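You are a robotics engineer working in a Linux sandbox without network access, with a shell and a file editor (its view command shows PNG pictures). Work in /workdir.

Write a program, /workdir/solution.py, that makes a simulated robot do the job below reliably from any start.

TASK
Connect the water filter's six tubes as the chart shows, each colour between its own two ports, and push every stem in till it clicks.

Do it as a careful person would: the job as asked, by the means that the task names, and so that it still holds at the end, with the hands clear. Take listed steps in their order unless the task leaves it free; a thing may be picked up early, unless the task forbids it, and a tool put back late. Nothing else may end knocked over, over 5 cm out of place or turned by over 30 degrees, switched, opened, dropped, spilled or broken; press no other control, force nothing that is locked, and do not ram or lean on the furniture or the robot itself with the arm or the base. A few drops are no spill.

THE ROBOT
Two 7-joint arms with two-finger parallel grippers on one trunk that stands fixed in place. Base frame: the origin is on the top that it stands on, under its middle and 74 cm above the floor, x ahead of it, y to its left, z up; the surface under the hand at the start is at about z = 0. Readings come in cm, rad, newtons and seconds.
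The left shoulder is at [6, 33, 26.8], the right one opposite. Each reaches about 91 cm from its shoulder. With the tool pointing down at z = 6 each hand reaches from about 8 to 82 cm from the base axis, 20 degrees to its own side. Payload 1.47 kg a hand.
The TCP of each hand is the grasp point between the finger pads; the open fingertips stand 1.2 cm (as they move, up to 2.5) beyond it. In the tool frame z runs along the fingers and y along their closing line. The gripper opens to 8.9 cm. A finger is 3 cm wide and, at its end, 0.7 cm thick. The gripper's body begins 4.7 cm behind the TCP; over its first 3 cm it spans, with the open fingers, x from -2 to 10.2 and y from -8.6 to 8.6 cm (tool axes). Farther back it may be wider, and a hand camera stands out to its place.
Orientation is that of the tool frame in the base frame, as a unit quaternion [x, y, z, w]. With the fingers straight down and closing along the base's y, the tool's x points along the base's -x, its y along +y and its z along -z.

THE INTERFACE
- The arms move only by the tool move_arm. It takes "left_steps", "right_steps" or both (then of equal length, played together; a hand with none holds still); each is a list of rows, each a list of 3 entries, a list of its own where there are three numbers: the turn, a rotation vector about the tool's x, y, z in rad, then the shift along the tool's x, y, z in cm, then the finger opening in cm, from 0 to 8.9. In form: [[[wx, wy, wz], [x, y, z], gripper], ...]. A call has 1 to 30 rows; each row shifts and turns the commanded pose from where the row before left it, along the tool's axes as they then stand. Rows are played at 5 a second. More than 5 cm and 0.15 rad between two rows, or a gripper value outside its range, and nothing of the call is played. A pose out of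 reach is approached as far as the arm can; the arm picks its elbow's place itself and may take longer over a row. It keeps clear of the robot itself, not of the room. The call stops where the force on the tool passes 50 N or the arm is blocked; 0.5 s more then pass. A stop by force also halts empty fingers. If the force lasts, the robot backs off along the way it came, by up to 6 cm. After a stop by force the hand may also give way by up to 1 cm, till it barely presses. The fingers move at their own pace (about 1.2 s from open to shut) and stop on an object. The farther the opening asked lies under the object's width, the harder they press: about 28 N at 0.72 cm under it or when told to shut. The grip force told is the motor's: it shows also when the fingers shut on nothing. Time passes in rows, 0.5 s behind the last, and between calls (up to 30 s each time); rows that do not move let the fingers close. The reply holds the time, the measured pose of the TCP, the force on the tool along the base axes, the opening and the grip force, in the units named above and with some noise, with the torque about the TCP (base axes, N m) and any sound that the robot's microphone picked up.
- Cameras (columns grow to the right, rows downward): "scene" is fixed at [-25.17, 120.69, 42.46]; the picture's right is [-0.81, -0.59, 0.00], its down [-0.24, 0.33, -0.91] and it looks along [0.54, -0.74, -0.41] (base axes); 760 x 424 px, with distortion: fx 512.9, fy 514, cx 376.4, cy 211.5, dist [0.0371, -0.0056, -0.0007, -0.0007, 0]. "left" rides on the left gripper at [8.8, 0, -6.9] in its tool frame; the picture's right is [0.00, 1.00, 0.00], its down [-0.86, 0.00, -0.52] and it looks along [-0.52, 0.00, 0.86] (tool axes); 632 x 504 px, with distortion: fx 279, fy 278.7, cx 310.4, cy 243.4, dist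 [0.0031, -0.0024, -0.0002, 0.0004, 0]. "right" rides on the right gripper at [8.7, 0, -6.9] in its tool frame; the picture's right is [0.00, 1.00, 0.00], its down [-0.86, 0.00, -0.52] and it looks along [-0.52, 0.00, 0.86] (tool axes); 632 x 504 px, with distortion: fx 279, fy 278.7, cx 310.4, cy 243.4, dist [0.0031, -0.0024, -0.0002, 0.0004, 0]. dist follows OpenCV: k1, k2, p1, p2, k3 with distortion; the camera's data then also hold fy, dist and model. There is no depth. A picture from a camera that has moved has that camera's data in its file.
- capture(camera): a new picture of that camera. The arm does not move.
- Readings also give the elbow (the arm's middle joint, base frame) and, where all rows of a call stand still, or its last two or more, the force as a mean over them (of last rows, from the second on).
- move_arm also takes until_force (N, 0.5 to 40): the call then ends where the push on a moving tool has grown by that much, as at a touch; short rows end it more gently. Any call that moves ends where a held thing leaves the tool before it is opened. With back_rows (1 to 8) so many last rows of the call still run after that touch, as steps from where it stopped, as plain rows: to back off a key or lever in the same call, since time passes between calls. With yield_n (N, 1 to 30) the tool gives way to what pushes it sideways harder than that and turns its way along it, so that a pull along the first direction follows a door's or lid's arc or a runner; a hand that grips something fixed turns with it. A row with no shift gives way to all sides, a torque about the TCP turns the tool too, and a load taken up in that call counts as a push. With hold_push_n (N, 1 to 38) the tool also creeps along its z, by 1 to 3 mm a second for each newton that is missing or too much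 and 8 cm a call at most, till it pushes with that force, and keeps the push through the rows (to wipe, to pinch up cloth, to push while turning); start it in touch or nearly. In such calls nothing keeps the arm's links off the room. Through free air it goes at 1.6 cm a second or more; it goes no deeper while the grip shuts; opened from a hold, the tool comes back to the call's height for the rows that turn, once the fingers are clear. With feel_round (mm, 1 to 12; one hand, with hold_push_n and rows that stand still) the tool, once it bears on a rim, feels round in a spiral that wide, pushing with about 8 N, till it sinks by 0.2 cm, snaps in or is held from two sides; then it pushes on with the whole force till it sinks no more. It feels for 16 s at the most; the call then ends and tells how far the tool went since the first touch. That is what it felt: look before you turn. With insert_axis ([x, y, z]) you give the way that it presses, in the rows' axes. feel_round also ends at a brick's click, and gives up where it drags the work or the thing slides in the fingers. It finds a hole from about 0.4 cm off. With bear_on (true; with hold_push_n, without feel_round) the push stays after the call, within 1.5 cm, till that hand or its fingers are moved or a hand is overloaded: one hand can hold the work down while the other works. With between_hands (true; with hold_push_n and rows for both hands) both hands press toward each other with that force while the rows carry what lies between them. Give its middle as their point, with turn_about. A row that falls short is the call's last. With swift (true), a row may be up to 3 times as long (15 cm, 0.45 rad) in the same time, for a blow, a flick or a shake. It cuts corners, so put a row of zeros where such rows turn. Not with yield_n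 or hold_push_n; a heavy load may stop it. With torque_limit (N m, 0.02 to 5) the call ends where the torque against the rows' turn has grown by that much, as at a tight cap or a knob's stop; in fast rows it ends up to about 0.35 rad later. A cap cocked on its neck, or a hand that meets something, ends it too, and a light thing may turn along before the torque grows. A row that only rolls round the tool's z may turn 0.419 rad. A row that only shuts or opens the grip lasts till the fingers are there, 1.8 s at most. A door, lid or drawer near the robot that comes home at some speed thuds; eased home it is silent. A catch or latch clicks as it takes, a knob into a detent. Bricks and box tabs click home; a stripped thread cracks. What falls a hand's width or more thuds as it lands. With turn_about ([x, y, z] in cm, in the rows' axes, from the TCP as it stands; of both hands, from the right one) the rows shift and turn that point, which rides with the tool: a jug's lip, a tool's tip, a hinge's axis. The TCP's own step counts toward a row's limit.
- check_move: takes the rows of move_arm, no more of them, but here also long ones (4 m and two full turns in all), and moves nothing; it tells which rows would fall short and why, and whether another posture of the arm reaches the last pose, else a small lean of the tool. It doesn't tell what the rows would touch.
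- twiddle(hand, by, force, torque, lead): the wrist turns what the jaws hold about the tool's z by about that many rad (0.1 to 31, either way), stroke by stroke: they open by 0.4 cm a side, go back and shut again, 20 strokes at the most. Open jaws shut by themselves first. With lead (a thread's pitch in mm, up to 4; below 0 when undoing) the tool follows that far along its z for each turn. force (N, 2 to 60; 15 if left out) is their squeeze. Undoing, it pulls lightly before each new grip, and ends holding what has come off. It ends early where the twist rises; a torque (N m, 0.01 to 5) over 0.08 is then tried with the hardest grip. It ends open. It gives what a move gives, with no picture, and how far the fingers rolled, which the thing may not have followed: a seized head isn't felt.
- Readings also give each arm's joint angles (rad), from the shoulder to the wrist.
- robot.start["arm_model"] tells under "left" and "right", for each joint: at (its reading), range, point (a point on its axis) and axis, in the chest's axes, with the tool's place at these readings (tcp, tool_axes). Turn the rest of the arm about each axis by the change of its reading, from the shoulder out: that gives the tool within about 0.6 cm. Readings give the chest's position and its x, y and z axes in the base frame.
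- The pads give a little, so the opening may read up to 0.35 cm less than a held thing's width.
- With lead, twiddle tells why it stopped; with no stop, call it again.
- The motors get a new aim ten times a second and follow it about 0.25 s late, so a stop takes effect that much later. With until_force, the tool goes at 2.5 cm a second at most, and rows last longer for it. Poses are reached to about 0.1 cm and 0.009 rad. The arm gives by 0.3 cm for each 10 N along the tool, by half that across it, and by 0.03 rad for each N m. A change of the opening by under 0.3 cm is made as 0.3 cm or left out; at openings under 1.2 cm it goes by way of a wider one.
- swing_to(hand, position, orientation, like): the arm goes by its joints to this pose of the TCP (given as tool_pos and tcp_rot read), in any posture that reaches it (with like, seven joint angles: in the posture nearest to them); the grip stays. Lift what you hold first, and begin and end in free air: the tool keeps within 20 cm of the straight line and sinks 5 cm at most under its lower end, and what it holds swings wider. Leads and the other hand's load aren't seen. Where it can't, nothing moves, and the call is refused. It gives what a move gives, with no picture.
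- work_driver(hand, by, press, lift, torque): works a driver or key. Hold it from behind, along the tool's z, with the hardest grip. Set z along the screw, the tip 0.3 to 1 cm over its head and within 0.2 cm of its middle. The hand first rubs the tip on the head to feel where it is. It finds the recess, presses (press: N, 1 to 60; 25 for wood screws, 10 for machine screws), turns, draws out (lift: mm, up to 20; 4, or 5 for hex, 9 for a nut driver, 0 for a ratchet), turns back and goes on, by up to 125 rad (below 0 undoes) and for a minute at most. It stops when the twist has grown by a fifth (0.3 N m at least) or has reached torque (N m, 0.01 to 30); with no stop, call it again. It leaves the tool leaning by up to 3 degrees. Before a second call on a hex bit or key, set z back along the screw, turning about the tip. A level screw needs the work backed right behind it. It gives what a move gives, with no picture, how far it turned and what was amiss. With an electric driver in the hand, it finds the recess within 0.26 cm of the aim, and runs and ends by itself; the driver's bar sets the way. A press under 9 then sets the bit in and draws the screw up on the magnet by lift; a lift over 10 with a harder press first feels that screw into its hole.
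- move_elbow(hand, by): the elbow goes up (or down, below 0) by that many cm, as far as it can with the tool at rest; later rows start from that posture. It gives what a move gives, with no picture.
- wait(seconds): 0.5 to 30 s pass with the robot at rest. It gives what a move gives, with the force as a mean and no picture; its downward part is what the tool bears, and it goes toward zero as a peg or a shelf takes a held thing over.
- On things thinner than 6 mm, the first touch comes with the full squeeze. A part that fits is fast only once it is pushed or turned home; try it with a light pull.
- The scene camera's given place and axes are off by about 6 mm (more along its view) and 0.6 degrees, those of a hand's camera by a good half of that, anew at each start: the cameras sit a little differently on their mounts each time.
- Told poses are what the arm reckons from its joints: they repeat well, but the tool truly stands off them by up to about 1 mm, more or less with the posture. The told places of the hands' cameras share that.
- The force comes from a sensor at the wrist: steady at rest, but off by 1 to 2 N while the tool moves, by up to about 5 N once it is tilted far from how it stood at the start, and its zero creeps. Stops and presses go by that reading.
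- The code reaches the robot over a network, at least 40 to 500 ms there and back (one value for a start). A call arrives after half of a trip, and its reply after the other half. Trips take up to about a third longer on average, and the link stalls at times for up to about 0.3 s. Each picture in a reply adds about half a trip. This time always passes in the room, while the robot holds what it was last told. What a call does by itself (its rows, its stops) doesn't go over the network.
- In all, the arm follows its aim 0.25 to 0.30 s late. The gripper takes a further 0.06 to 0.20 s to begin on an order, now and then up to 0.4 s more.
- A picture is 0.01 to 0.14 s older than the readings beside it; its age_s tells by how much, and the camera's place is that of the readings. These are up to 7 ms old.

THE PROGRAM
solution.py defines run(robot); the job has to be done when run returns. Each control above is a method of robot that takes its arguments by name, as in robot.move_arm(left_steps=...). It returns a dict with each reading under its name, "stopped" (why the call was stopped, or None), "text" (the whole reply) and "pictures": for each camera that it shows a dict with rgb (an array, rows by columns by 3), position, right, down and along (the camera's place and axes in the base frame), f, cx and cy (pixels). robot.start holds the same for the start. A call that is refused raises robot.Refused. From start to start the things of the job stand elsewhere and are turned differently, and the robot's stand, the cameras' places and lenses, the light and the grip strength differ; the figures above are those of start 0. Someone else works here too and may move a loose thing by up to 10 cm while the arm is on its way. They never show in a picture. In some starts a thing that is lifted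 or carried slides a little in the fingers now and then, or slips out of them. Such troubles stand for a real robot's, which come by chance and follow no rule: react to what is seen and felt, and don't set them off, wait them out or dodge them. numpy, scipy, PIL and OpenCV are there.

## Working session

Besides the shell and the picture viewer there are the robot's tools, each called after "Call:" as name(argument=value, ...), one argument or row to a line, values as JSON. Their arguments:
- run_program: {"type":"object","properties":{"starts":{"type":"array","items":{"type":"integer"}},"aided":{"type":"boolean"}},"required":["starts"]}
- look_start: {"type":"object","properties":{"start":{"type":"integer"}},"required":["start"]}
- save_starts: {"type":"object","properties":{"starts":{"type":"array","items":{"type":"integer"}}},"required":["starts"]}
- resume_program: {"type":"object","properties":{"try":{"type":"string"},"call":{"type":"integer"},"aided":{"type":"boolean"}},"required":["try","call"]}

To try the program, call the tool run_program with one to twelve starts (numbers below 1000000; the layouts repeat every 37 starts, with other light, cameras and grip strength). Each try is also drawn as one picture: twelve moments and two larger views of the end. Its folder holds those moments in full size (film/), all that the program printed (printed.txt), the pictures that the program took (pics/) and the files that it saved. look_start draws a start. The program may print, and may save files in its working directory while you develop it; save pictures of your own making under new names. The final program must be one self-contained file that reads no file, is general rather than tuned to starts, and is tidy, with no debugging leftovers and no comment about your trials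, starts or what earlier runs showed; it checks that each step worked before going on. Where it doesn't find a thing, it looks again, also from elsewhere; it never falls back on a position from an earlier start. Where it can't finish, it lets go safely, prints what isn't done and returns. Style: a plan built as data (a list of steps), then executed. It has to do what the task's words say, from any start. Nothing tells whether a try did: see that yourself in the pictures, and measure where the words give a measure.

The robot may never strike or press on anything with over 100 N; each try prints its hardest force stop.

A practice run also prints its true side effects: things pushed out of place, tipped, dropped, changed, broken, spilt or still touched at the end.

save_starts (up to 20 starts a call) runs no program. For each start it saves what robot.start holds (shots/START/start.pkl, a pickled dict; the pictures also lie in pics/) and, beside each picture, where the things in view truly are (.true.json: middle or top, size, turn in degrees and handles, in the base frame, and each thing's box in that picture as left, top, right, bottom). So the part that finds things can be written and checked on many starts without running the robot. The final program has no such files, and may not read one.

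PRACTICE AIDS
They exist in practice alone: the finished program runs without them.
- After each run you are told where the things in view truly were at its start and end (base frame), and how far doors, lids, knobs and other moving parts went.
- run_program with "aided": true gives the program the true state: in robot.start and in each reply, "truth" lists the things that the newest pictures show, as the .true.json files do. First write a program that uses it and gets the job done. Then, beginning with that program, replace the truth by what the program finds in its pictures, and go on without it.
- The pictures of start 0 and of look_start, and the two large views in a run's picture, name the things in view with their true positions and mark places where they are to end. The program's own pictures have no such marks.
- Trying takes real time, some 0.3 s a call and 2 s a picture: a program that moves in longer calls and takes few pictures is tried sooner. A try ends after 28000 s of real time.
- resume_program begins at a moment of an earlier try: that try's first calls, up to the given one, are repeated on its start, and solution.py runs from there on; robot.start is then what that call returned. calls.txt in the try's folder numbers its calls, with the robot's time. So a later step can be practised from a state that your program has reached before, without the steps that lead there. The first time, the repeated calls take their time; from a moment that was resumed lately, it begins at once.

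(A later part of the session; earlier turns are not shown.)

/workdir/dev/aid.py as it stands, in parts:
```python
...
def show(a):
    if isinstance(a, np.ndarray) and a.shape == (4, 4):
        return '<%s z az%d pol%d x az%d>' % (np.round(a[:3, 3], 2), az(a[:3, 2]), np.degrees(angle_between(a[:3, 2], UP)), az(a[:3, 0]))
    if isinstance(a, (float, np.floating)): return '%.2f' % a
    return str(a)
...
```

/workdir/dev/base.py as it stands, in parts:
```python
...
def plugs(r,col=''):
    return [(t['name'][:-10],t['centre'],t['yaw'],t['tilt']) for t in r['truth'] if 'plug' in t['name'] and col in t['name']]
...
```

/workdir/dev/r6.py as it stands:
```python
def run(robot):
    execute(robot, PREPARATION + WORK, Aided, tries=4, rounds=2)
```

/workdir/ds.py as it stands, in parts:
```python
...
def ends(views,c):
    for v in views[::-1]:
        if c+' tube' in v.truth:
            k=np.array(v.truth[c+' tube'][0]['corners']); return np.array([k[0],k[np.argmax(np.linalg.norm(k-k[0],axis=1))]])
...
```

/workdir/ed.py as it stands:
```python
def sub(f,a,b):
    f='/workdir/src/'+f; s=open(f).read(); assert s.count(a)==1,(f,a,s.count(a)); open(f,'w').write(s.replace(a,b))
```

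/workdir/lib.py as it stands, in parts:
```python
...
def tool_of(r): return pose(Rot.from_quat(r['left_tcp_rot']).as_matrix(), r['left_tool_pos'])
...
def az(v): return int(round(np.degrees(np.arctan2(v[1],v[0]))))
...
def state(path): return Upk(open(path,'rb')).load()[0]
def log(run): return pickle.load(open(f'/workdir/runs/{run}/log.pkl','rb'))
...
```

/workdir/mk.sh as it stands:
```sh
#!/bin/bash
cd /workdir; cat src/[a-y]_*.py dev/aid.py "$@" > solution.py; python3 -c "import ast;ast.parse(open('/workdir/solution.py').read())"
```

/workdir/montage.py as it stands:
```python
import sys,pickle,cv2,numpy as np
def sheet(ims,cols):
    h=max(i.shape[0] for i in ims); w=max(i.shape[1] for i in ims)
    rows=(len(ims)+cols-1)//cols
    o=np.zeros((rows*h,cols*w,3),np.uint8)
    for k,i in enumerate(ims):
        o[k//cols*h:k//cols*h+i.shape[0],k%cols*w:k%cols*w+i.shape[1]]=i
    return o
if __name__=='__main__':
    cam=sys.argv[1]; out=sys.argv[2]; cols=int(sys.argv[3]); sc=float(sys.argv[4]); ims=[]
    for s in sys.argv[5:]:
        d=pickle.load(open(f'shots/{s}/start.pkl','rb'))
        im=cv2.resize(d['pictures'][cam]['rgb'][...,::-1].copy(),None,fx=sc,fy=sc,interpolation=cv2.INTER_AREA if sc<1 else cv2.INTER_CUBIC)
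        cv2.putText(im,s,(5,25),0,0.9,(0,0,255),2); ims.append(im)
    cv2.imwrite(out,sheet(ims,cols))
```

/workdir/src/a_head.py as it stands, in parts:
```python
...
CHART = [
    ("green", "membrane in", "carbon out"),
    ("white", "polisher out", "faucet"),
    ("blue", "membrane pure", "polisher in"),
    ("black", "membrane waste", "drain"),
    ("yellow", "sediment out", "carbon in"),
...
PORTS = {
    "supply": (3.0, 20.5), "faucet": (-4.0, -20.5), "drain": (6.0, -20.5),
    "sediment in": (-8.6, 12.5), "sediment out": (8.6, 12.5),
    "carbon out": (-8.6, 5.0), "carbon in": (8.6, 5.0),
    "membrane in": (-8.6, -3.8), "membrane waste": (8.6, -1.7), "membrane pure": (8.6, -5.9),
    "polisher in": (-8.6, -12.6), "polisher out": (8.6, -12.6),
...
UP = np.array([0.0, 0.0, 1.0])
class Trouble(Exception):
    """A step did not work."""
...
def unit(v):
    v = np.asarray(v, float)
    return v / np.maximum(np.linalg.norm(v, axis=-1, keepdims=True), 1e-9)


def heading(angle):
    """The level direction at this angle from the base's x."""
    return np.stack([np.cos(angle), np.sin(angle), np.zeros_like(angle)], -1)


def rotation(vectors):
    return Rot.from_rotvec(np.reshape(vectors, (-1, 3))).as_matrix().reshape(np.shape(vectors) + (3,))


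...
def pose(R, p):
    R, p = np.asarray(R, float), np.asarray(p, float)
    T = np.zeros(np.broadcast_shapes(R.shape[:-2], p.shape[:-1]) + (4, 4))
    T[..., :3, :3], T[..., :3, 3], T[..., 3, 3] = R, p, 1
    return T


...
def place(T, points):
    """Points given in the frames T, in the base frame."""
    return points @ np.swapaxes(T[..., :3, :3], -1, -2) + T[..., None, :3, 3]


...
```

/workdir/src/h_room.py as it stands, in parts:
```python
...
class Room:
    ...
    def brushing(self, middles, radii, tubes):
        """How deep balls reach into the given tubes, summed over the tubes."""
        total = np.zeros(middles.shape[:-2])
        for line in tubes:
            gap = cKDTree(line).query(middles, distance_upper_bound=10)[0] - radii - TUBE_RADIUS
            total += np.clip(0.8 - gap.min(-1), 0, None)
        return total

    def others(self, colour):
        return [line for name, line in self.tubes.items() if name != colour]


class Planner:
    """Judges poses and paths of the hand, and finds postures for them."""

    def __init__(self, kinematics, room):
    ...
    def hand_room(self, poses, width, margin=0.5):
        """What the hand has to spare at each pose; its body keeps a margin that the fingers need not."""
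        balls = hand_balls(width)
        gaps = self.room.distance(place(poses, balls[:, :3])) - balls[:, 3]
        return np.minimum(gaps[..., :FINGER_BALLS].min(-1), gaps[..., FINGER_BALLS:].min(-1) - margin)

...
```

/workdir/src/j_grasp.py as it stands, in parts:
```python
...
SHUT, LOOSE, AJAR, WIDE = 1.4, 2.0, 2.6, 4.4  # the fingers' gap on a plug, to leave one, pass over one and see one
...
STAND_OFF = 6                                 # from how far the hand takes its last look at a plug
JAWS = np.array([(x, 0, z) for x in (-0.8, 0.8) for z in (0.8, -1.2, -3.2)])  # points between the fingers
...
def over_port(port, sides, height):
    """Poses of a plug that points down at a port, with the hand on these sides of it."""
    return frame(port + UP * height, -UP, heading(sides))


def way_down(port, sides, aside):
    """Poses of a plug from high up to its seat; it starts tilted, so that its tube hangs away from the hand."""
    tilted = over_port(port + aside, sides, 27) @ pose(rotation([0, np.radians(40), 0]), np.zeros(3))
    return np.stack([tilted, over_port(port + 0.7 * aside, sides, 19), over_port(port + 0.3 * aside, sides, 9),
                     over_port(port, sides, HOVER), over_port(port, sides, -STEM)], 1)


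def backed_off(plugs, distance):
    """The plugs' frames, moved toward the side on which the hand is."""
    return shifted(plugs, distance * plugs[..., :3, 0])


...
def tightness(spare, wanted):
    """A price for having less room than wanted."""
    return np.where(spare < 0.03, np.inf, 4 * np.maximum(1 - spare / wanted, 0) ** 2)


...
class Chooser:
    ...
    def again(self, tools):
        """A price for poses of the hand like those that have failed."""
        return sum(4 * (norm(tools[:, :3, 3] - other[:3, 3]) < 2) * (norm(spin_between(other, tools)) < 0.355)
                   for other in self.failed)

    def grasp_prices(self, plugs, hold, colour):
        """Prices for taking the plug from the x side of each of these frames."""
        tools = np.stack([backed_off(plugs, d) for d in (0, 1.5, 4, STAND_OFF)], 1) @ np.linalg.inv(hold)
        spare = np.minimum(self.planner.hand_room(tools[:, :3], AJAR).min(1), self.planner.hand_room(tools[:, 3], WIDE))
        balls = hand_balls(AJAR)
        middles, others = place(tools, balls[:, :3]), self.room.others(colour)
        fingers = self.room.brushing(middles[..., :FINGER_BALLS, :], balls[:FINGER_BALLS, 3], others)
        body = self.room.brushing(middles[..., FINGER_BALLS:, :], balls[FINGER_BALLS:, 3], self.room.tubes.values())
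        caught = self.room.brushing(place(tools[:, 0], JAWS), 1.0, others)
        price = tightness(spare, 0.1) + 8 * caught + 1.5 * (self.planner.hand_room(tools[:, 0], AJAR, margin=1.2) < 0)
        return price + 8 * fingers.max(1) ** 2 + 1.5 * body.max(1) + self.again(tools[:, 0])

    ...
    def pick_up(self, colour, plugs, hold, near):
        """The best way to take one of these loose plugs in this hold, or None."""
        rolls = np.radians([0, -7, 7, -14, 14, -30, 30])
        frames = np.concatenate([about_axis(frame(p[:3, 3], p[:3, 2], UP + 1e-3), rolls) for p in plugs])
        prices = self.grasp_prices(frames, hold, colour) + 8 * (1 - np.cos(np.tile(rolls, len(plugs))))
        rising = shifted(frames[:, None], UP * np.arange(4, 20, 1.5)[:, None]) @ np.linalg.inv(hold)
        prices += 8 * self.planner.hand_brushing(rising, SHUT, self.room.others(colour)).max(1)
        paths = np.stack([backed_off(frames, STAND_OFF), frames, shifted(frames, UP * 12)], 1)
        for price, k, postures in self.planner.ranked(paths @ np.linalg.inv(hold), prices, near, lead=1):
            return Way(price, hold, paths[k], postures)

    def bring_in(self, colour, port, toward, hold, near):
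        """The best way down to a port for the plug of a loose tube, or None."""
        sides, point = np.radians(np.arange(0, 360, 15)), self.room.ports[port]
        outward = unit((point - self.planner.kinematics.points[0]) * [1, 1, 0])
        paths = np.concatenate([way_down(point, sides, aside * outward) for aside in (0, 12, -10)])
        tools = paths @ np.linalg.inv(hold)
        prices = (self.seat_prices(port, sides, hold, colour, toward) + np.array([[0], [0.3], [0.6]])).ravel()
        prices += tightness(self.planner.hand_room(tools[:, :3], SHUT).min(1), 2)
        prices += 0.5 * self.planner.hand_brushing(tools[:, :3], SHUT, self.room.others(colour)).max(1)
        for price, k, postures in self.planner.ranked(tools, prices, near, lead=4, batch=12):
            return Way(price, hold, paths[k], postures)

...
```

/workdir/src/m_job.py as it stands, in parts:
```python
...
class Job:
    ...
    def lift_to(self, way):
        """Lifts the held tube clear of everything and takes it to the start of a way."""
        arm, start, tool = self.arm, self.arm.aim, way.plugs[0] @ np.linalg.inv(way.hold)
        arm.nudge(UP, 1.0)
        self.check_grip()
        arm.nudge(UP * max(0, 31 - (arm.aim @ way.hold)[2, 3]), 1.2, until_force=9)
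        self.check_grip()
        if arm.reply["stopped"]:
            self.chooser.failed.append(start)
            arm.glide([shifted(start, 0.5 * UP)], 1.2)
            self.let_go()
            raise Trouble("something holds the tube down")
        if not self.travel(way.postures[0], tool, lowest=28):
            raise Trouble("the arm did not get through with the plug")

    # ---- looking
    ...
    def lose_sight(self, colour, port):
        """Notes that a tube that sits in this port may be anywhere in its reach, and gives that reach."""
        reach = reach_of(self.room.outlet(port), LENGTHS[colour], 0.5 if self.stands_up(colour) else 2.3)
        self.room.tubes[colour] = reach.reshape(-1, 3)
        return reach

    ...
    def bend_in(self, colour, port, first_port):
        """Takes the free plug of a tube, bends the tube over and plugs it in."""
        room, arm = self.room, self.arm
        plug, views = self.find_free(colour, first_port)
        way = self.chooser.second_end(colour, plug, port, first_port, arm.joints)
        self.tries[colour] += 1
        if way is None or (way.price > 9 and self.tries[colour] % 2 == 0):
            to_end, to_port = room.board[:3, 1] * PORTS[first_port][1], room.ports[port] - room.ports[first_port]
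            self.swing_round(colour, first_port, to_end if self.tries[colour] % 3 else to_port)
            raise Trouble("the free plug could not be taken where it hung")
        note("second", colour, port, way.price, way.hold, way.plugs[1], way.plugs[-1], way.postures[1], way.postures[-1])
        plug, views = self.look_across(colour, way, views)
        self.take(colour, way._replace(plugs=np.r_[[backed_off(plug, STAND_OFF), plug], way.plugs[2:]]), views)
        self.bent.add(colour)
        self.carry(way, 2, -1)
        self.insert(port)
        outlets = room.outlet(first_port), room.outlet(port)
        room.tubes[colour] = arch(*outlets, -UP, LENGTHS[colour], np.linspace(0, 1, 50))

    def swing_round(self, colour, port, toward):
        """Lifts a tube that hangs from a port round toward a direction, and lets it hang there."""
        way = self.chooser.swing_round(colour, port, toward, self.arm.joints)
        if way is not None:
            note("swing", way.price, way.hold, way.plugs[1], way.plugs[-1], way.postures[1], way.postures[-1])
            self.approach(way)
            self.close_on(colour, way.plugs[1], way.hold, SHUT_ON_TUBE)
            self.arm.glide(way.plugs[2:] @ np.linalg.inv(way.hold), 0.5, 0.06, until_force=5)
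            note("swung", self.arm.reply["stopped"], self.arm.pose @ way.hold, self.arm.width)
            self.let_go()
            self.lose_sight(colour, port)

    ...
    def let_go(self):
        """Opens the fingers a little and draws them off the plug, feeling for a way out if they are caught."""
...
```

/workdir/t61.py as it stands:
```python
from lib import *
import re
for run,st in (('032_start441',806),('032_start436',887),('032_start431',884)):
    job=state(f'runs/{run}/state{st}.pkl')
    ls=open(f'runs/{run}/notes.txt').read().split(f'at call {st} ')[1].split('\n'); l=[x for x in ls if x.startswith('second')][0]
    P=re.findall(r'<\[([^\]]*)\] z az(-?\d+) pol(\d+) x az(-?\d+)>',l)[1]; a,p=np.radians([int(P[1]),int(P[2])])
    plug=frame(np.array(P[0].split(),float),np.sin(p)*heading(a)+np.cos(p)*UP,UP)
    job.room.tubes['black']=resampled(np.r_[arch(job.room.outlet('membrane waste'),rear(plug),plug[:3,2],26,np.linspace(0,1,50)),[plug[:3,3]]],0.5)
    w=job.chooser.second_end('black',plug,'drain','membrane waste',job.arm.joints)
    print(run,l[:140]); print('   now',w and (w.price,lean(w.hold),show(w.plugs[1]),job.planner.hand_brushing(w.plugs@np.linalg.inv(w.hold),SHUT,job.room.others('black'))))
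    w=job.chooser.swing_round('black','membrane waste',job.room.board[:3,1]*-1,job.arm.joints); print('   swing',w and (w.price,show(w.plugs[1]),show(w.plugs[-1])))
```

```bash
cd /workdir && export OMP_NUM_THREADS=1 OPENBLAS_NUM_THREADS=1 && cat > t62.py <<'E'
from lib import *
import re
def fr(P):
    a,p=np.radians([int(P[1]),int(P[2])]); z=np.sin(p)*heading(a)+np.cos(p)*UP
    return np.array(P[0].split(),float),z
out=[]
for f in sorted(glob.glob('runs/01[8]_*/notes.txt')+glob.glob('runs/02[025]_*/notes.txt')+glob.glob('runs/03[1-9]_*/notes.txt')):
    run=f.split('/')[1]; L=None
    for part in open(f).read().split('\n== ')[1:]:
        m=re.search(r'^second (\w+) (.*?) (\d+\.\d+) <.*',part,re.M)
        if not m or m.group(1) not in ('blue','black'): continue
        w=re.search(r'^  width',part,re.M)
        if not w: continue
        n=int(re.search(r'at call (\d+)',part).group(1))
        if L is None: L=log(run)
        e=[e for e in L if e[0]>n and e[2]['tag'].startswith('take') and 'left_width' in e[3]]
        e=[x for x in e if x[1]=='move_arm' and x[2]['left_steps'][-1][2]==0][0]
        job=state(f'runs/{run}/state{n}.pkl'); tool=tool_of(e[3]); oth={k:v for k,v in job.room.tubes.items() if k!=m.group(1)}
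        d=min((cKDTree(v).query(place(tool,JAWS))[0].min(),k) for k,v in oth.items())
        tr=re.search(r'TROUBLE \d+ (.*)',part); P=re.findall(r'<\[([^\]]*)\] z az(-?\d+) pol(\d+) x az(-?\d+)>',m.group(0))
        out.append((d[0],d[1],m.group(1),run,m.group(3),P[0][1],P[0][2],P[1][1],tr and tr.group(1)[:24],'pop' in part))
for o in sorted(out)[:22]: print('%.2f'%o[0],*o[1:])
print(len(out)); print([(o[2],o[4],o[8]) for o in out if float(o[4])>8.5])
E
python3 t62.py
```

```text
0.11 white black 025_start30 5.48 180 75 -120 something holds the plug True
0.36 white black 032_start441 9.79 180 75 -125 something holds the plug False
0.42 white black 032_start436 4.87 180 75 -129 something holds the plug False
0.62 white black 032_start431 3.23 0 59 -118 something holds the plug True
0.64 white black 022_start85 16.42 180 75 -120 something holds the plug True
0.86 white black 031_start400 3.18 0 45 -116 None False
0.98 white black 031_start405 2.65 0 45 -118 None False
1.09 white blue 020_start23 8.45 180 62 -131 None False
1.23 white blue 018_start11 8.63 0 34 -131 None False
1.34 blue black 025_start49 8.90 180 50 -150 something holds the plug False
1.35 blue black 025_start85 9.77 180 50 -152 None False
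1.39 white blue 020_start30 8.72 0 34 -133 None False
1.40 blue black 022_start29 11.49 180 50 -149 None False
1.41 white blue 018_start31 9.31 0 34 -130 None False
1.41 blue black 025_start30 10.66 180 50 -151 something holds the plug False
1.43 blue black 022_start41 7.64 180 50 -151 None False
1.44 blue black 025_start103 9.48 180 50 -153 None False
1.44 white blue 018_start21 5.05 0 32 -128 None False
1.53 white blue 022_start41 8.69 180 50 -127 None False
1.54 white blue 025_start103 4.99 0 32 -139 None False
1.59 white blue 018_start12 4.79 0 32 -127 None False
1.61 white blue 020_start27 9.33 0 34 -130 None False
94
[('blue', '8.63', None), ('blue', '8.70', None), ('blue', '9.31', None), ('blue', '11.30', None), ('blue', '9.76', None), ('blue', '9.33', None), ('blue', '8.72', None), ('blue', '11.44', None), ('black', '11.49', None), ('blue', '8.69', None), ('black', '16.42', 'something holds the plug'), ('black', '9.13', None), ('black', '9.48', None), ('black', '10.66', 'something holds the plug'), ('black', '8.90', 'something holds the plug'), ('black', '9.77', None), ('blue', '25.29', None), ('black', '9.79', 'something holds the plug')]
```

```bash
cd /workdir && export OMP_NUM_THREADS=1 OPENBLAS_NUM_THREADS=1 && cat > t63.py <<'E'
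from lib import *
import re
for f in sorted(glob.glob('runs/01[8]_*/notes.txt')+glob.glob('runs/02[025]_*/notes.txt')+glob.glob('runs/03[1-9]_*/notes.txt')):
    run=f.split('/')[1]
    for part in open(f).read().split('\n== ')[1:]:
        m=re.search(r'^second (\w+) (.*?) (\d+\.\d+) <.*',part,re.M)
        if not m or float(m.group(3))<12: continue
        n=int(re.search(r'at call (\d+)',part).group(1)); job=state(f'runs/{run}/state{n}.pkl'); tr=re.search(r'TROUBLE \d+ (.*)',part)
        print(run,m.group(1),m.group(2),m.group(3),tr and tr.group(1)[:30],'clouds',[k for k,v in job.room.tubes.items() if len(v)>200 and k!=m.group(1)],'failed',len(job.chooser.failed))
E
python3 t63.py; grep -h -A3 "^swing" runs/0{20,22,25,31,32}_*/notes.txt | grep -E "^swung|TROUBLE" | cut -c1-150
```

```text
020_start29 red supply 26.50 None clouds ['black'] failed 0
020_start30 black drain 20.58 there is no room for the finge clouds [] failed 1
020_start30 red supply 19.19 None clouds ['black'] failed 4
022_start85 black drain 16.42 something holds the plug back clouds ['blue'] failed 2
032_start426 red supply 29.85 None clouds ['yellow'] failed 1
032_start431 white faucet 18.90 None clouds ['green'] failed 1
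032_start431 blue polisher in 25.29 None clouds ['green'] failed 1
032_start436 red supply 32.52 the plug is slipping out of th clouds ['black', 'yellow'] failed 4
032_start436 red supply 13.79 None clouds ['black', 'yellow'] failed 5
TROUBLE 201 forced
TROUBLE 226 the free plug could not be taken where it hung
TROUBLE 251 the free plug could not be taken where it hung
TROUBLE 301 the free plug could not be taken where it hung
TROUBLE 326 the free plug could not be taken where it hung
TROUBLE 457 forced
TROUBLE 203 forced
TROUBLE 338 forced
TROUBLE 197 something holds the plug back
TROUBLE 442 forced
TROUBLE 213 forced
TROUBLE 384 forced
TROUBLE 219 forced
TROUBLE 244 the free plug could not be taken where it hung
TROUBLE 269 the free plug could not be taken where it hung
TROUBLE 294 the free plug could not be taken where it hung
TROUBLE 319 the free plug could not be taken where it hung
TROUBLE 344 the free plug could not be taken where it hung
TROUBLE 369 the free plug could not be taken where it hung
TROUBLE 447 forced
TROUBLE 466 the tube is not in the fingers as it should be
TROUBLE 491 the tube is not in the fingers as it should be
TROUBLE 574 the free plug could not be taken where it hung
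swung stopped in row 20 (left hand): the force on the tool changed by as much as was asked; the commanded pose now lies on the row's line, as far alon
TROUBLE 246 forced
swung None <[22.64 40.66 11.69] z az-166 pol119 x az138> 0.55
TROUBLE 370 forced
swung stopped in row 19 (left hand): the force on the tool changed by as much as was asked; the commanded pose now lies on the row's line, as far alon
TROUBLE 226 forced
TROUBLE 357 the tube is not in the fingers as it should be
swung None <[30.11 39.11 14.96] z az-158 pol100 x az115> 0.56
TROUBLE 197 forced
swung stopped in row 14 (left hand): the force on the tool changed by as much as was asked; the commanded pose now lies on the row's line, as far alon
TROUBLE 217 the free plug could not be taken where it hung
swung None <[39.9  31.63 13.84] z az-84 pol106 x az-91> 0.56
TROUBLE 238 the free plug could not be taken where it hung
swung None <[22.57 40.96 11.15] z az-166 pol119 x az136> 0.56
TROUBLE 357 forced
swung None <[25.31 41.98 14.03] z az178 pol114 x az-114> 0.56
TROUBLE 337 forced
swung None <[22.24 40.57 11.03] z az-169 pol122 x az115> 0.56
TROUBLE 491 forced
swung stopped in row 13 (left hand): the force on the tool changed by as much as was asked; the commanded pose now lies on the row's line, as far alon
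swung None <[39.94 43.95 14.66] z az-67 pol55 x az86> 0.52
TROUBLE 577 the free plug could not be taken where it hung
swung None <[41.61 38.23 15.38] z az-70 pol113 x az-22> 0.56
swung None <[43.7  38.26 14.05] z az-59 pol122 x az-21> 0.56
TROUBLE 646 the free plug could not be taken where it hung
swung stopped in row 15 (left hand): the force on the tool changed by as much as was asked; the commanded pose now lies on the row's line, as far alon
TROUBLE 196 forced
swung None <[22.68 40.36 11.04] z az-164 pol122 x az134> 0.57
TROUBLE 323 forced
swung None <[22.33 36.44 12.63] z az-168 pol116 x az126> 0.56
TROUBLE 229 forced
swung stopped in row 15 (left hand): the force on the tool changed by as much as was asked; the commanded pose now lies on the row's line, as far alon
TROUBLE 248 the free plug could not be taken where it hung
swung stopped in row 20 (left hand): the force on the tool changed by as much as was asked; the commanded pose now lies on the row's line, as far alon
TROUBLE 280 the free plug could not be taken where it hung
swung None <[22.88 40.87 11.44] z az-167 pol117 x az132> 0.56
TROUBLE 400 forced
swung stopped in row 7 (left hand): the force on the tool changed by as much as was asked; the commanded pose now lies on the row's line, as far along
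TROUBLE 1306 the free plug could not be taken where it hung
```

```bash
cd /workdir && export OMP_NUM_THREADS=1 OPENBLAS_NUM_THREADS=1 && python3 - <<'E'
from ed import sub
sub('h_room.py','''    def others(self, colour):
        return [line for name, line in self.tubes.items() if name != colour]
''','''    def others(self, colour):
        return [line for name, line in self.tubes.items() if name != colour]

    def arches(self):
        """The tubes that are plugged in at both ends."""
        return [self.tubes[colour] for colour, *ports in CHART if self.filled.issuperset(ports)]
''')
sub('j_grasp.py','''        caught = self.room.brushing(place(tools[:, 0], JAWS), 1.0, others)
        price = tightness(spare, 0.1) + 8 * caught + 1.5 * (self.planner.hand_room(tools[:, 0], AJAR, margin=1.2) < 0)
        return price + 8 * fingers.max(1) ** 2 + 1.5 * body.max(1) + self.again(tools[:, 0])''',
'''        price = tightness(spare, 0.1) + 1.5 * (self.planner.hand_room(tools[:, 0], AJAR, margin=1.2) < 0)
        price += 8 * fingers.max(1) ** 2 + 1.5 * body.max(1)
        return price + self.snared(tools[:, 0]) + self.again(tools[:, 0])''')
sub('j_grasp.py','''    def grasp_prices(self''','''    def snared(self, tools):
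        """A price for poses of the hand that have a finished tube between the fingers."""
        return 16 * self.room.brushing(place(tools, JAWS), 0.45, self.room.arches()) ** 2

    def grasp_prices(self''')
sub('j_grasp.py','''SHUT, self.room.others(colour)).max(1)
        paths = np.stack([backed_off(frames, STAND_OFF)''','''SHUT, self.room.arches()).max(1)
        paths = np.stack([backed_off(frames, STAND_OFF)''')
sub('j_grasp.py','''def way_down(port, sides, aside):
    """Poses of a plug from high up to its seat; it starts tilted, so that its tube hangs away from the hand."""
    tilted = over_port(port + aside, sides, 27) @ pose(rotation([0, np.radians(40), 0]), np.zeros(3))
''','''def way_down(port, sides, aside, falls):
    """Poses of a plug from high up to its seat; it starts tilted, so that its tube falls over in these directions."""
    tilted = over_port(port + aside, sides, 27)
    tilted[:, :3, :3] = rotation(0.7 * unit(np.cross(UP, falls))) @ tilted[:, :3, :3]
''')
sub('j_grasp.py','''        """The best way down to a port for the plug of a loose tube, or None."""''','''        """The best way down to a port for the plug of a loose tube, or None.

        The tube is to fall away from the hand and a little toward the chart, clear of the finished ones.
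        """''')
sub('j_grasp.py','''        paths = np.concatenate([way_down(point, sides, aside * outward) for aside in (0, 12, -10)])''','''        falls = 0.3 * self.room.board[:3, 0] - heading(sides)
        paths = np.concatenate([way_down(point, sides, aside * outward, falls) for aside in (0, 12, -10)])''')
sub('m_job.py','''        self.tries[colour] += 1
        if way is None or (way.price > 9 and self.tries[colour] % 2 == 0):
            to_end, to_port = room.board[:3, 1] * PORTS[first_port][1], room.ports[port] - room.ports[first_port]
            self.swing_round(colour, first_port, to_end if self.tries[colour] % 3 else to_port)
            raise Trouble("the free plug could not be taken where it hung")
''','''        self.tries[colour] += 1
        if self.hangs_badly(colour, way):
            to_end, to_port = room.board[:3, 1] * PORTS[first_port][1], room.ports[port] - room.ports[first_port]
            if self.swing_round(colour, first_port, to_end if self.tries[colour] % 3 else to_port) or way is None:
                raise Trouble("the free plug could not be taken where it hung")
''')
sub('m_job.py','''    def swing_round(self, colour, port, toward):
        """Lifts a tube that hangs from a port round toward a direction, and lets it hang there."""
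''','''    def hangs_badly(self, colour, way):
        """Whether to move a hanging tube rather than take its plug this way; now and then a poor way is tried."""
        if way is None or (way.price > 9 and self.tries[colour] % 2 == 0):
            return True
        return self.chooser.snared(way.plugs[1] @ np.linalg.inv(way.hold)) > 6 and self.tries[colour] % 3 > 0

    def swing_round(self, colour, port, toward):
        """Lifts a tube that hangs from a port round toward a direction, if it can. Tells whether it did."""
''')
sub('m_job.py','''            self.let_go()
            self.lose_sight(colour, port)

    def approach''','''            self.let_go()
            self.lose_sight(colour, port)
        return way is not None

    def approach''')
E
python3 final.py; python3 t61.py | grep -v twist | cut -c1-150; python3 - <<'E'
from lib import *
s=np.radians([75.,60.]); P=way_down(np.zeros(3),s,np.zeros(3),0.3*np.array([1,0,0])-heading(s)); print([show(p) for p in P[:,0]])
P=way_down(np.zeros(3),s,np.zeros(3),-heading(s)); print([show(p) for p in P[:,0]])
E
```

```text
unused top set()
undefined set()
lines 1882 long []
032_start441 second black drain 9.79 <[-3.43  0.    2.27] z az180 pol75 x az-180> <[26.01 27.87  6.03] z az-125 pol124 x az-100> <[37.11 27.56  4.65] 
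   now (np.float64(13.41795391385936), 45, '<[26.01 27.87  6.03] z az-125 pol124 x az-99>', array([0.6 , 2.66, 1.19, 0.42, 0.  , 0.  , 0.  , 0.  , 0. 
   swing (np.float64(5.146456978367396), '<[38.22 44.49 14.2 ] z az-128 pol62 x az95>', '<[39.62 44.   14.2 ] z az-91 pol62 x az61>')
032_start436 second black drain 4.87 <[-3.43  0.    2.27] z az180 pol75 x az-180> <[25.73 28.09  8.22] z az-129 pol120 x az-80> <[37.33 27.47  4.66] z
   now (np.float64(9.153128952753365), 32, '<[25.73 28.09  8.22] z az-129 pol119 x az-80>', array([0.18, 3.44, 0.82, 0.  , 0.  , 0.  , 0.  , 0.  , 0. 
   swing (np.float64(4.578766520322736), '<[38.59 44.53 14.43] z az-127 pol55 x az90>', '<[39.94 44.09 14.43] z az-89 pol55 x az66>')
032_start431 second black drain 3.23 <[3.06 0.   3.4 ] z az0 pol59 x az0> <[26.93 24.42 12.97] z az-118 pol105 x az-44> <[37.33 27.48  4.65] z az131 p
   now (np.float64(6.70383656993691), 34, '<[26.93 24.42 12.97] z az-118 pol105 x az-42>', array([0.  , 1.53, 0.71, 0.15, 0.  , 0.  , 0.  , 0.  , 0.  
   swing None
['<[ 0.  0. 27.] z az92 pol139 x az70>', '<[ 0.  0. 27.] z az77 pol139 x az55>']
['<[ 0.  0. 27.] z az75 pol139 x az75>', '<[ 0.  0. 27.] z az60 pol139 x az60>']
```

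```bash
cd /workdir && ./mk.sh dev/r6.py
```

```text
(no output)
```

Call:
run_program(
  starts=[437,455,456,473,448,478,468,479],
  aided=true,
)

```text
start 437: the program ran to its end; ended at 1294 s after 766 calls; force stops 0; side effects: none; picture: runs/033_start437/film.png
truly, at the start (base frame, cm): red tube middle [35.3, 79.3, 0.7]; red stem plug middle [22.7, 78.0, 0.7], turned 92.0 degrees; red stem plug middle [47.9, 81.1, 0.7], turned 98.0 degrees; yellow tube middle [25.9, 6.7, 0.5]; yellow stem plug middle [36.6, 5.6, 0.7], turned 83.0 degrees; green tube middle [32.8, 88.8, 0.5]; green stem plug middle [22.1, 89.6, 0.7], turned 86.0 degrees; green stem plug middle [43.4, 88.0, 0.7], turned 86.0 degrees; blue tube middle [36.3, 17.2, 0.4]; blue stem plug middle [21.8, 19.1, 0.7], turned 83.0 degrees; blue stem plug middle [50.9, 15.4, 0.7], turned 83.0 degrees; black tube middle [21.6, 80.0, 0.4]; black stem plug middle [7.1, 82.5, 0.7], turned 82.0 degrees; black stem plug middle [36.0, 76.8, 0.7], turned 76.0 degrees; white tube middle [32.7, 13.3, 0.6]; white stem plug middle [20.1, 12.9, 0.7], turned 91.0 degrees
truly, at the end (base frame, cm): red tube middle [28.4, 64.2, 12.9]; red stem plug middle [34.2, 68.5, 6.8], turned -16.0 degrees; red stem plug middle [22.6, 60.5, 6.8], turned -123.0 degrees; yellow tube middle [39.7, 56.7, 12.7]; yellow stem plug middle [39.8, 60.5, 6.8], turned -15.0 degrees; yellow stem plug middle [39.8, 53.0, 6.8], turned -2.0 degrees; green tube middle [22.7, 48.5, 12.5]; green stem plug middle [22.6, 44.2, 6.8], turned 35.0 degrees; green stem plug middle [22.6, 53.0, 6.8], turned -41.0 degrees; blue tube middle [31.2, 38.8, 13.2]; blue stem plug middle [39.8, 42.1, 6.8], turned -30.0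 degrees; blue stem plug middle [22.6, 35.4, 6.8], turned -37.0 degrees; black tube middle [38.4, 36.9, 13.1]; black stem plug middle [39.8, 46.3, 6.8], turned -25.0 degrees; black stem plug middle [37.2, 27.5, 6.8], turned 7.0 degrees; white tube middle [33.4, 31.7, 12.7]
filled 12 clock 1293.6 ['white/faucet: there is no room for the fingers', 'black/drain: the plug is not where it was']

start 455: the program ran to its end; ended at 1724 s after 875 calls; force stops 0; side effects: none; picture: runs/033_start455/film.png
truly, at the start (base frame, cm): red tube middle [42.5, 75.3, 0.7]; red stem plug middle [30.3, 78.9, 1.4], turned 74.0 degrees; red stem plug middle [54.6, 71.6, 0.7], turned 73.0 degrees; yellow tube middle [20.6, 6.9, 0.5]; yellow stem plug middle [10.0, 5.6, 0.7], turned 97.0 degrees; yellow stem plug middle [31.3, 8.2, 0.7], turned 97.0 degrees; green tube middle [38.1, 87.1, 0.5]; green stem plug middle [27.5, 88.5, 0.7], turned 83.0 degrees; green stem plug middle [48.7, 85.8, 0.7], turned 83.0 degrees; blue tube middle [44.8, 20.6, 0.4]; blue stem plug middle [30.2, 19.3, 0.7], turned 95.0 degrees; blue stem plug middle [59.5, 21.9, 0.7], turned 95.0 degrees; black tube middle [33.8, 78.5, 0.4]; black stem plug middle [19.2, 76.7, 0.7], turned 97.0 degrees; black stem plug middle [48.4, 80.3, 0.7], turned 97.0 degrees; white tube middle [39.8, 15.3, 0.4]
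truly, at the end (base frame, cm): red tube middle [28.4, 64.2, 12.9]; red stem plug middle [34.1, 68.5, 6.8], turned 58.0 degrees; red stem plug middle [22.6, 60.5, 6.8], turned -123.0 degrees; yellow tube middle [39.7, 56.6, 12.7]; yellow stem plug middle [39.8, 60.5, 6.8], turned -13.0 degrees; yellow stem plug middle [39.8, 53.0, 6.8], turned -7.0 degrees; green tube middle [22.6, 48.5, 12.5]; green stem plug middle [22.6, 44.2, 6.8], turned 31.0 degrees; green stem plug middle [22.6, 53.0, 6.8], turned -16.0 degrees; blue tube middle [31.1, 38.8, 13.2]; blue stem plug middle [39.7, 42.1, 6.8], turned -30.0 degrees; blue stem plug middle [22.6, 35.4, 6.8], turned -22.0 degrees; black tube middle [38.4, 37.0, 13.1]; black stem plug middle [37.2, 27.6, 6.8], turned -171.0 degrees; black stem plug middle [39.8, 46.3, 6.8], turned 165.0 degrees; white tube middle [33.5, 31.4, 12.8]
filled 12 clock 1723.2 ['black/membrane waste: the tube is not in the fingers as it should be', 'black/membrane waste: the bore was not found', 'black/membrane waste: the bore was not found', '1: something is caught between the fingers']

start 456: the program ran to its end; ended at 1249 s after 687 calls; force stops 0; side effects: none; picture: runs/033_start456/film.png
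truly, at the start (base frame, cm): red tube middle [25.5, 81.3, 0.4]; red stem plug middle [12.8, 81.6, 0.7], turned 89.0 degrees; red stem plug middle [38.2, 81.0, 0.7], turned 89.0 degrees; yellow tube middle [36.1, 13.5, 0.8]; yellow stem plug middle [25.9, 16.9, 0.7], turned -109.0 degrees; yellow stem plug middle [46.1, 9.8, 0.7], turned -110.0 degrees; green tube middle [23.4, 86.4, 0.5]; green stem plug middle [12.7, 87.0, 0.7], turned 87.0 degrees; green stem plug middle [34.1, 85.8, 0.7], turned 87.0 degrees; blue tube middle [37.2, 20.1, 0.4]; blue stem plug middle [22.6, 18.7, 0.7], turned 95.0 degrees; blue stem plug middle [51.9, 21.5, 0.7], turned 96.0 degrees; black tube middle [38.4, 77.1, 0.4]; black stem plug middle [23.8, 78.5, 0.7], turned 85.0 degrees; black stem plug middle [53.0, 75.8, 0.7], turned 85.0 degrees; white tube middle [33.9, 11.3, 0.4]
truly, at the end (base frame, cm): red tube middle [28.4, 64.2, 12.9]; red stem plug middle [34.2, 68.5, 6.8], turned -16.0 degrees; red stem plug middle [22.6, 60.5, 6.8], turned -118.0 degrees; yellow tube middle [39.5, 56.9, 12.7]; yellow stem plug middle [39.8, 60.5, 6.8], turned -120.0 degrees; yellow stem plug middle [39.8, 53.0, 6.8], turned 104.0 degrees; green tube middle [22.7, 48.5, 12.5]; green stem plug middle [22.6, 53.0, 6.8], turned 165.0 degrees; green stem plug middle [22.6, 44.2, 6.8], turned -149.0 degrees; blue tube middle [31.2, 38.8, 13.2]; blue stem plug middle [22.6, 35.4, 6.8], turned 172.0 degrees; blue stem plug middle [39.8, 42.1, 6.8], turned 150.0 degrees; black tube middle [38.4, 37.0, 13.1]; black stem plug middle [39.8, 46.3, 6.8], turned -19.0 degrees; black stem plug middle [37.2, 27.5, 6.8], turned 6.0 degrees; white tube middle [33.5, 31.5, 12.7]
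filled 12 clock 1248.5 []

start 473: the program ran to its end; ended at 1105 s after 676 calls; force stops 0; side effects: none; picture: runs/033_start473/film.png
truly, at the start (base frame, cm): red tube middle [42.2, 87.6, 0.5]; red stem plug middle [29.5, 87.6, 0.7], turned 90.0 degrees; red stem plug middle [54.9, 87.4, 0.7], turned 90.0 degrees; yellow tube middle [33.3, 8.5, 0.5]; yellow stem plug middle [43.6, 11.4, 0.7], turned 106.0 degrees; green tube middle [33.0, 89.4, 0.5]; green stem plug middle [22.3, 88.4, 0.7], turned 96.0 degrees; green stem plug middle [43.6, 90.4, 0.7], turned 95.0 degrees; blue tube middle [25.7, 21.6, 0.4]; blue stem plug middle [40.3, 19.9, 0.7], turned 83.0 degrees; black tube middle [39.0, 78.7, 0.4]; black stem plug middle [25.1, 74.2, 0.7], turned 110.0 degrees; black stem plug middle [53.2, 82.7, 0.7], turned 105.0 degrees; white tube middle [39.9, 17.3, 0.4]; white stem plug middle [27.2, 15.8, 0.7], turned 97.0 degrees; white stem plug middle [52.5, 18.8, 0.7], turned 97.0 degrees
truly, at the end (base frame, cm): red tube middle [28.4, 64.1, 12.9]; red stem plug middle [34.2, 68.5, 6.8], turned -5.0 degrees; red stem plug middle [22.6, 60.5, 6.8], turned -135.0 degrees; yellow tube middle [39.7, 56.7, 12.7]; yellow stem plug middle [39.8, 53.0, 6.8], turned 175.0 degrees; yellow stem plug middle [39.8, 60.5, 6.8], turned 163.0 degrees; green tube middle [22.7, 48.5, 12.5]; green stem plug middle [22.6, 44.2, 6.8], turned 33.0 degrees; green stem plug middle [22.6, 53.0, 6.8], turned -24.0 degrees; blue tube middle [31.2, 38.8, 13.2]; blue stem plug middle [39.8, 42.1, 6.8], turned -30.0 degrees; blue stem plug middle [22.6, 35.4, 6.8], turned -21.0 degrees; black tube middle [38.4, 37.0, 13.1]; black stem plug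 middle [37.2, 27.5, 6.8], turned -179.0 degrees; black stem plug middle [39.8, 46.3, 6.8], turned 165.0 degrees; white tube middle [33.4, 31.4, 12.7]
filled 12 clock 1105.0 []

start 448: the program ran to its end; ended at 1037 s after 661 calls; force stops 0; side effects: none; picture: runs/033_start448/film.png
truly, at the start (base frame, cm): red tube middle [48.0, 82.0, 0.4]; red stem plug middle [35.4, 80.0, 0.7], turned 99.0 degrees; red stem plug middle [60.5, 84.1, 0.7], turned 99.0 degrees; yellow tube middle [37.6, 11.0, 0.5]; yellow stem plug middle [26.9, 10.1, 0.7], turned 95.0 degrees; yellow stem plug middle [48.3, 11.8, 0.7], turned 94.0 degrees; green tube middle [38.9, 86.7, 0.5]; green stem plug middle [28.4, 88.8, 0.7], turned 79.0 degrees; green stem plug middle [49.4, 84.7, 0.7], turned 79.0 degrees; blue tube middle [31.5, 19.4, 0.4]; blue stem plug middle [16.8, 19.3, 0.7], turned 90.0 degrees; blue stem plug middle [46.2, 19.4, 0.7], turned 90.0 degrees; black tube middle [26.9, 77.8, 0.4]; black stem plug middle [12.2, 78.4, 0.7], turned 88.0 degrees; black stem plug middle [41.5, 77.3, 0.7], turned 88.0 degrees; white tube middle [24.8, 15.0, 0.4]
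truly, at the end (base frame, cm): red tube middle [33.4, 64.2, 12.9]; red stem plug middle [39.2, 68.5, 6.8], turned -28.0 degrees; red stem plug middle [27.6, 60.5, 6.8], turned -120.0 degrees; yellow tube middle [44.7, 56.6, 12.7]; yellow stem plug middle [44.8, 60.5, 6.8], turned -15.0 degrees; yellow stem plug middle [44.8, 53.0, 6.8], turned -3.0 degrees; green tube middle [27.7, 48.4, 12.5]; green stem plug middle [27.6, 44.2, 6.8], turned 44.0 degrees; green stem plug middle [27.6, 53.0, 6.8], turned -45.0 degrees; blue tube middle [36.1, 38.6, 13.3]; blue stem plug middle [44.8, 42.1, 6.8], turned -43.0 degrees; blue stem plug middle [27.6, 35.4, 6.8], turned -118.0 degrees; black tube middle [43.5, 36.9, 13.1]; black stem plug middle [44.8, 46.3, 6.8], turned -15.0 degrees; black stem plug middle [42.2, 27.5, 6.8], turned 0.0 degrees; white tube middle [38.5, 31.4, 12.4]
filled 12 clock 1036.9 []

start 478: the program ran to its end; ended at 1126 s after 650 calls; force stops 0; side effects: none; picture: runs/033_start478/film.png
truly, at the start (base frame, cm): red tube middle [29.1, 81.8, 0.4]; red stem plug middle [16.4, 81.7, 0.7], turned 90.0 degrees; red stem plug middle [41.8, 81.9, 0.7], turned 90.0 degrees; yellow tube middle [24.2, 9.6, 0.5]; yellow stem plug middle [34.9, 10.2, 0.7], turned 93.0 degrees; green tube middle [36.7, 88.6, 0.5]; green stem plug middle [26.1, 90.2, 0.7], turned 81.0 degrees; green stem plug middle [47.2, 87.0, 0.7], turned 81.0 degrees; blue tube middle [29.7, 19.9, 0.4]; blue stem plug middle [44.3, 20.8, 0.7], turned 93.0 degrees; black tube middle [39.2, 76.4, 0.4]; black stem plug middle [24.6, 77.8, 0.7], turned 85.0 degrees; black stem plug middle [53.9, 75.0, 0.7], turned 85.0 degrees; white tube middle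 [35.6, 16.5, 0.4]; white stem plug middle [22.9, 16.6, 0.7], turned 90.0 degrees; white stem plug middle [48.3, 16.5, 0.7], turned 90.0 degrees
truly, at the end (base frame, cm): red tube middle [28.4, 64.2, 12.9]; red stem plug middle [34.2, 68.5, 6.8], turned -24.0 degrees; red stem plug middle [22.6, 60.5, 6.8], turned -119.0 degrees; yellow tube middle [39.8, 56.6, 12.7]; yellow stem plug middle [39.8, 60.5, 6.8], turned -17.0 degrees; yellow stem plug middle [39.8, 53.0, 6.8], turned -4.0 degrees; green tube middle [22.6, 48.5, 12.5]; green stem plug middle [22.6, 53.0, 6.8], turned 167.0 degrees; green stem plug middle [22.6, 44.2, 6.8], turned -150.0 degrees; blue tube middle [31.1, 38.8, 13.2]; blue stem plug middle [39.8, 42.1, 6.8], turned -34.0 degrees; blue stem plug middle [22.6, 35.4, 6.8], turned -9.0 degrees; black tube middle [38.5, 36.9, 13.1]; black stem plug middle [39.8, 46.3, 6.8], turned -17.0 degrees; black stem plug middle [37.2, 27.5, 6.8], turned -3.0 degrees; white tube middle [33.5, 31.4, 12.7]
truly, parts that move: light switch rocker turns from -7 (shut) to 7 (open) degrees: 7 at the start, 7 to 7 on the way, 7 at the end
filled 12 clock 1125.2 []

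start 468: the program ran to its end; ended at 1322 s after 691 calls; force stops 0; side effects: none; picture: runs/033_start468/film.png
truly, at the start (base frame, cm): red tube middle [37.2, 78.3, 0.9]; red stem plug middle [27.3, 86.3, 0.7], turned -129.0 degrees; red stem plug middle [47.8, 71.3, 0.7], turned -124.0 degrees; yellow tube middle [25.2, 10.1, 0.5]; yellow stem plug middle [35.9, 9.4, 0.7], turned 86.0 degrees; green tube middle [40.1, 86.8, 0.5]; green stem plug middle [29.6, 88.7, 0.7], turned 78.0 degrees; green stem plug middle [50.7, 85.4, 0.7], turned 84.0 degrees; blue tube middle [45.9, 19.5, 0.4]; blue stem plug middle [31.2, 20.0, 0.7], turned 88.0 degrees; blue stem plug middle [60.5, 19.0, 0.7], turned 88.0 degrees; black tube middle [30.5, 77.5, 0.4]; black stem plug middle [15.8, 77.0, 0.7], turned 94.0 degrees; black stem plug middle [45.2, 77.3, 0.7], turned 87.0 degrees; white tube middle [19.3, 18.5, 0.4]; white stem plug middle [31.3, 14.5, 0.7], turned 72.0 degrees
truly, at the end (base frame, cm): red tube middle [28.4, 64.2, 12.9]; red stem plug middle [34.2, 68.5, 6.8], turned -11.0 degrees; red stem plug middle [22.6, 60.5, 6.8], turned -130.0 degrees; yellow tube middle [39.8, 56.6, 12.7]; yellow stem plug middle [39.8, 60.5, 6.8], turned -15.0 degrees; yellow stem plug middle [39.8, 53.0, 6.8], turned -9.0 degrees; green tube middle [22.6, 48.6, 12.5]; green stem plug middle [22.6, 53.0, 6.8], turned 166.0 degrees; green stem plug middle [22.6, 44.2, 6.8], turned -156.0 degrees; blue tube middle [31.1, 38.8, 13.2]; blue stem plug middle [39.7, 42.1, 6.8], turned -32.0 degrees; blue stem plug middle [22.6, 35.4, 6.8], turned -17.0 degrees; black tube middle [38.4, 36.9, 13.1]; black stem plug middle [39.8, 46.3, 6.8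], turned -18.0 degrees; black stem plug middle [37.2, 27.5, 6.8], turned 0.0 degrees; white tube middle [33.5, 31.3, 12.7]
filled 12 clock 1321.2 []

start 479: the program ran to its end; ended at 1307 s after 707 calls; force stops 0; side effects: none; picture: runs/033_start479/film.png
truly, at the start (base frame, cm): red tube middle [30.0, 82.5, 1.6]; red stem plug middle [19.1, 89.1, 0.7], turned 61.0 degrees; red stem plug middle [40.5, 75.4, 2.1], turned 55.0 degrees; yellow tube middle [23.4, 9.5, 0.5]; yellow stem plug middle [33.7, 6.4, 0.7], turned 73.0 degrees; green tube middle [40.3, 82.5, 0.5]; green stem plug middle [29.6, 82.4, 0.7], turned 91.0 degrees; green stem plug middle [51.0, 82.5, 0.7], turned 90.0 degrees; blue tube middle [40.8, 16.8, 0.4]; blue stem plug middle [26.4, 19.8, 0.7], turned 78.0 degrees; blue stem plug middle [55.2, 13.8, 0.7], turned 78.0 degrees; black tube middle [25.8, 75.4, 0.4]; black stem plug middle [11.1, 74.8, 0.7], turned 92.0 degrees; black stem plug middle [40.5, 75.9, 0.7], turned 92.0 degrees; white tube middle [34.8, 12.0, 0.4]; white stem plug middle [22.6, 15.6, 0.7], turned 73.0 degrees
truly, at the end (base frame, cm): red tube middle [28.4, 64.3, 12.9]; red stem plug middle [34.2, 68.5, 6.8], turned -34.0 degrees; red stem plug middle [22.6, 60.5, 6.8], turned -120.0 degrees; yellow tube middle [39.7, 56.6, 12.7]; yellow stem plug middle [39.8, 60.5, 6.8], turned -16.0 degrees; yellow stem plug middle [39.8, 53.0, 6.8], turned 0.0 degrees; green tube middle [22.7, 48.6, 12.5]; green stem plug middle [22.6, 53.0, 6.8], turned 168.0 degrees; green stem plug middle [22.6, 44.2, 6.8], turned -160.0 degrees; blue tube middle [31.1, 38.8, 13.2]; blue stem plug middle [39.8, 42.1, 6.8], turned -32.0 degrees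; blue stem plug middle [22.6, 35.4, 6.8], turned -10.0 degrees; black tube middle [38.5, 36.8, 13.1]; black stem plug middle [39.8, 46.3, 6.8], turned -3.0 degrees; black stem plug middle [37.2, 27.5, 6.8], turned -23.0 degrees; white tube middle [33.5, 31.5, 12.7]
filled 12 clock 1306.4 ['red/sediment in: the tube is not in the fingers as it should be']
```

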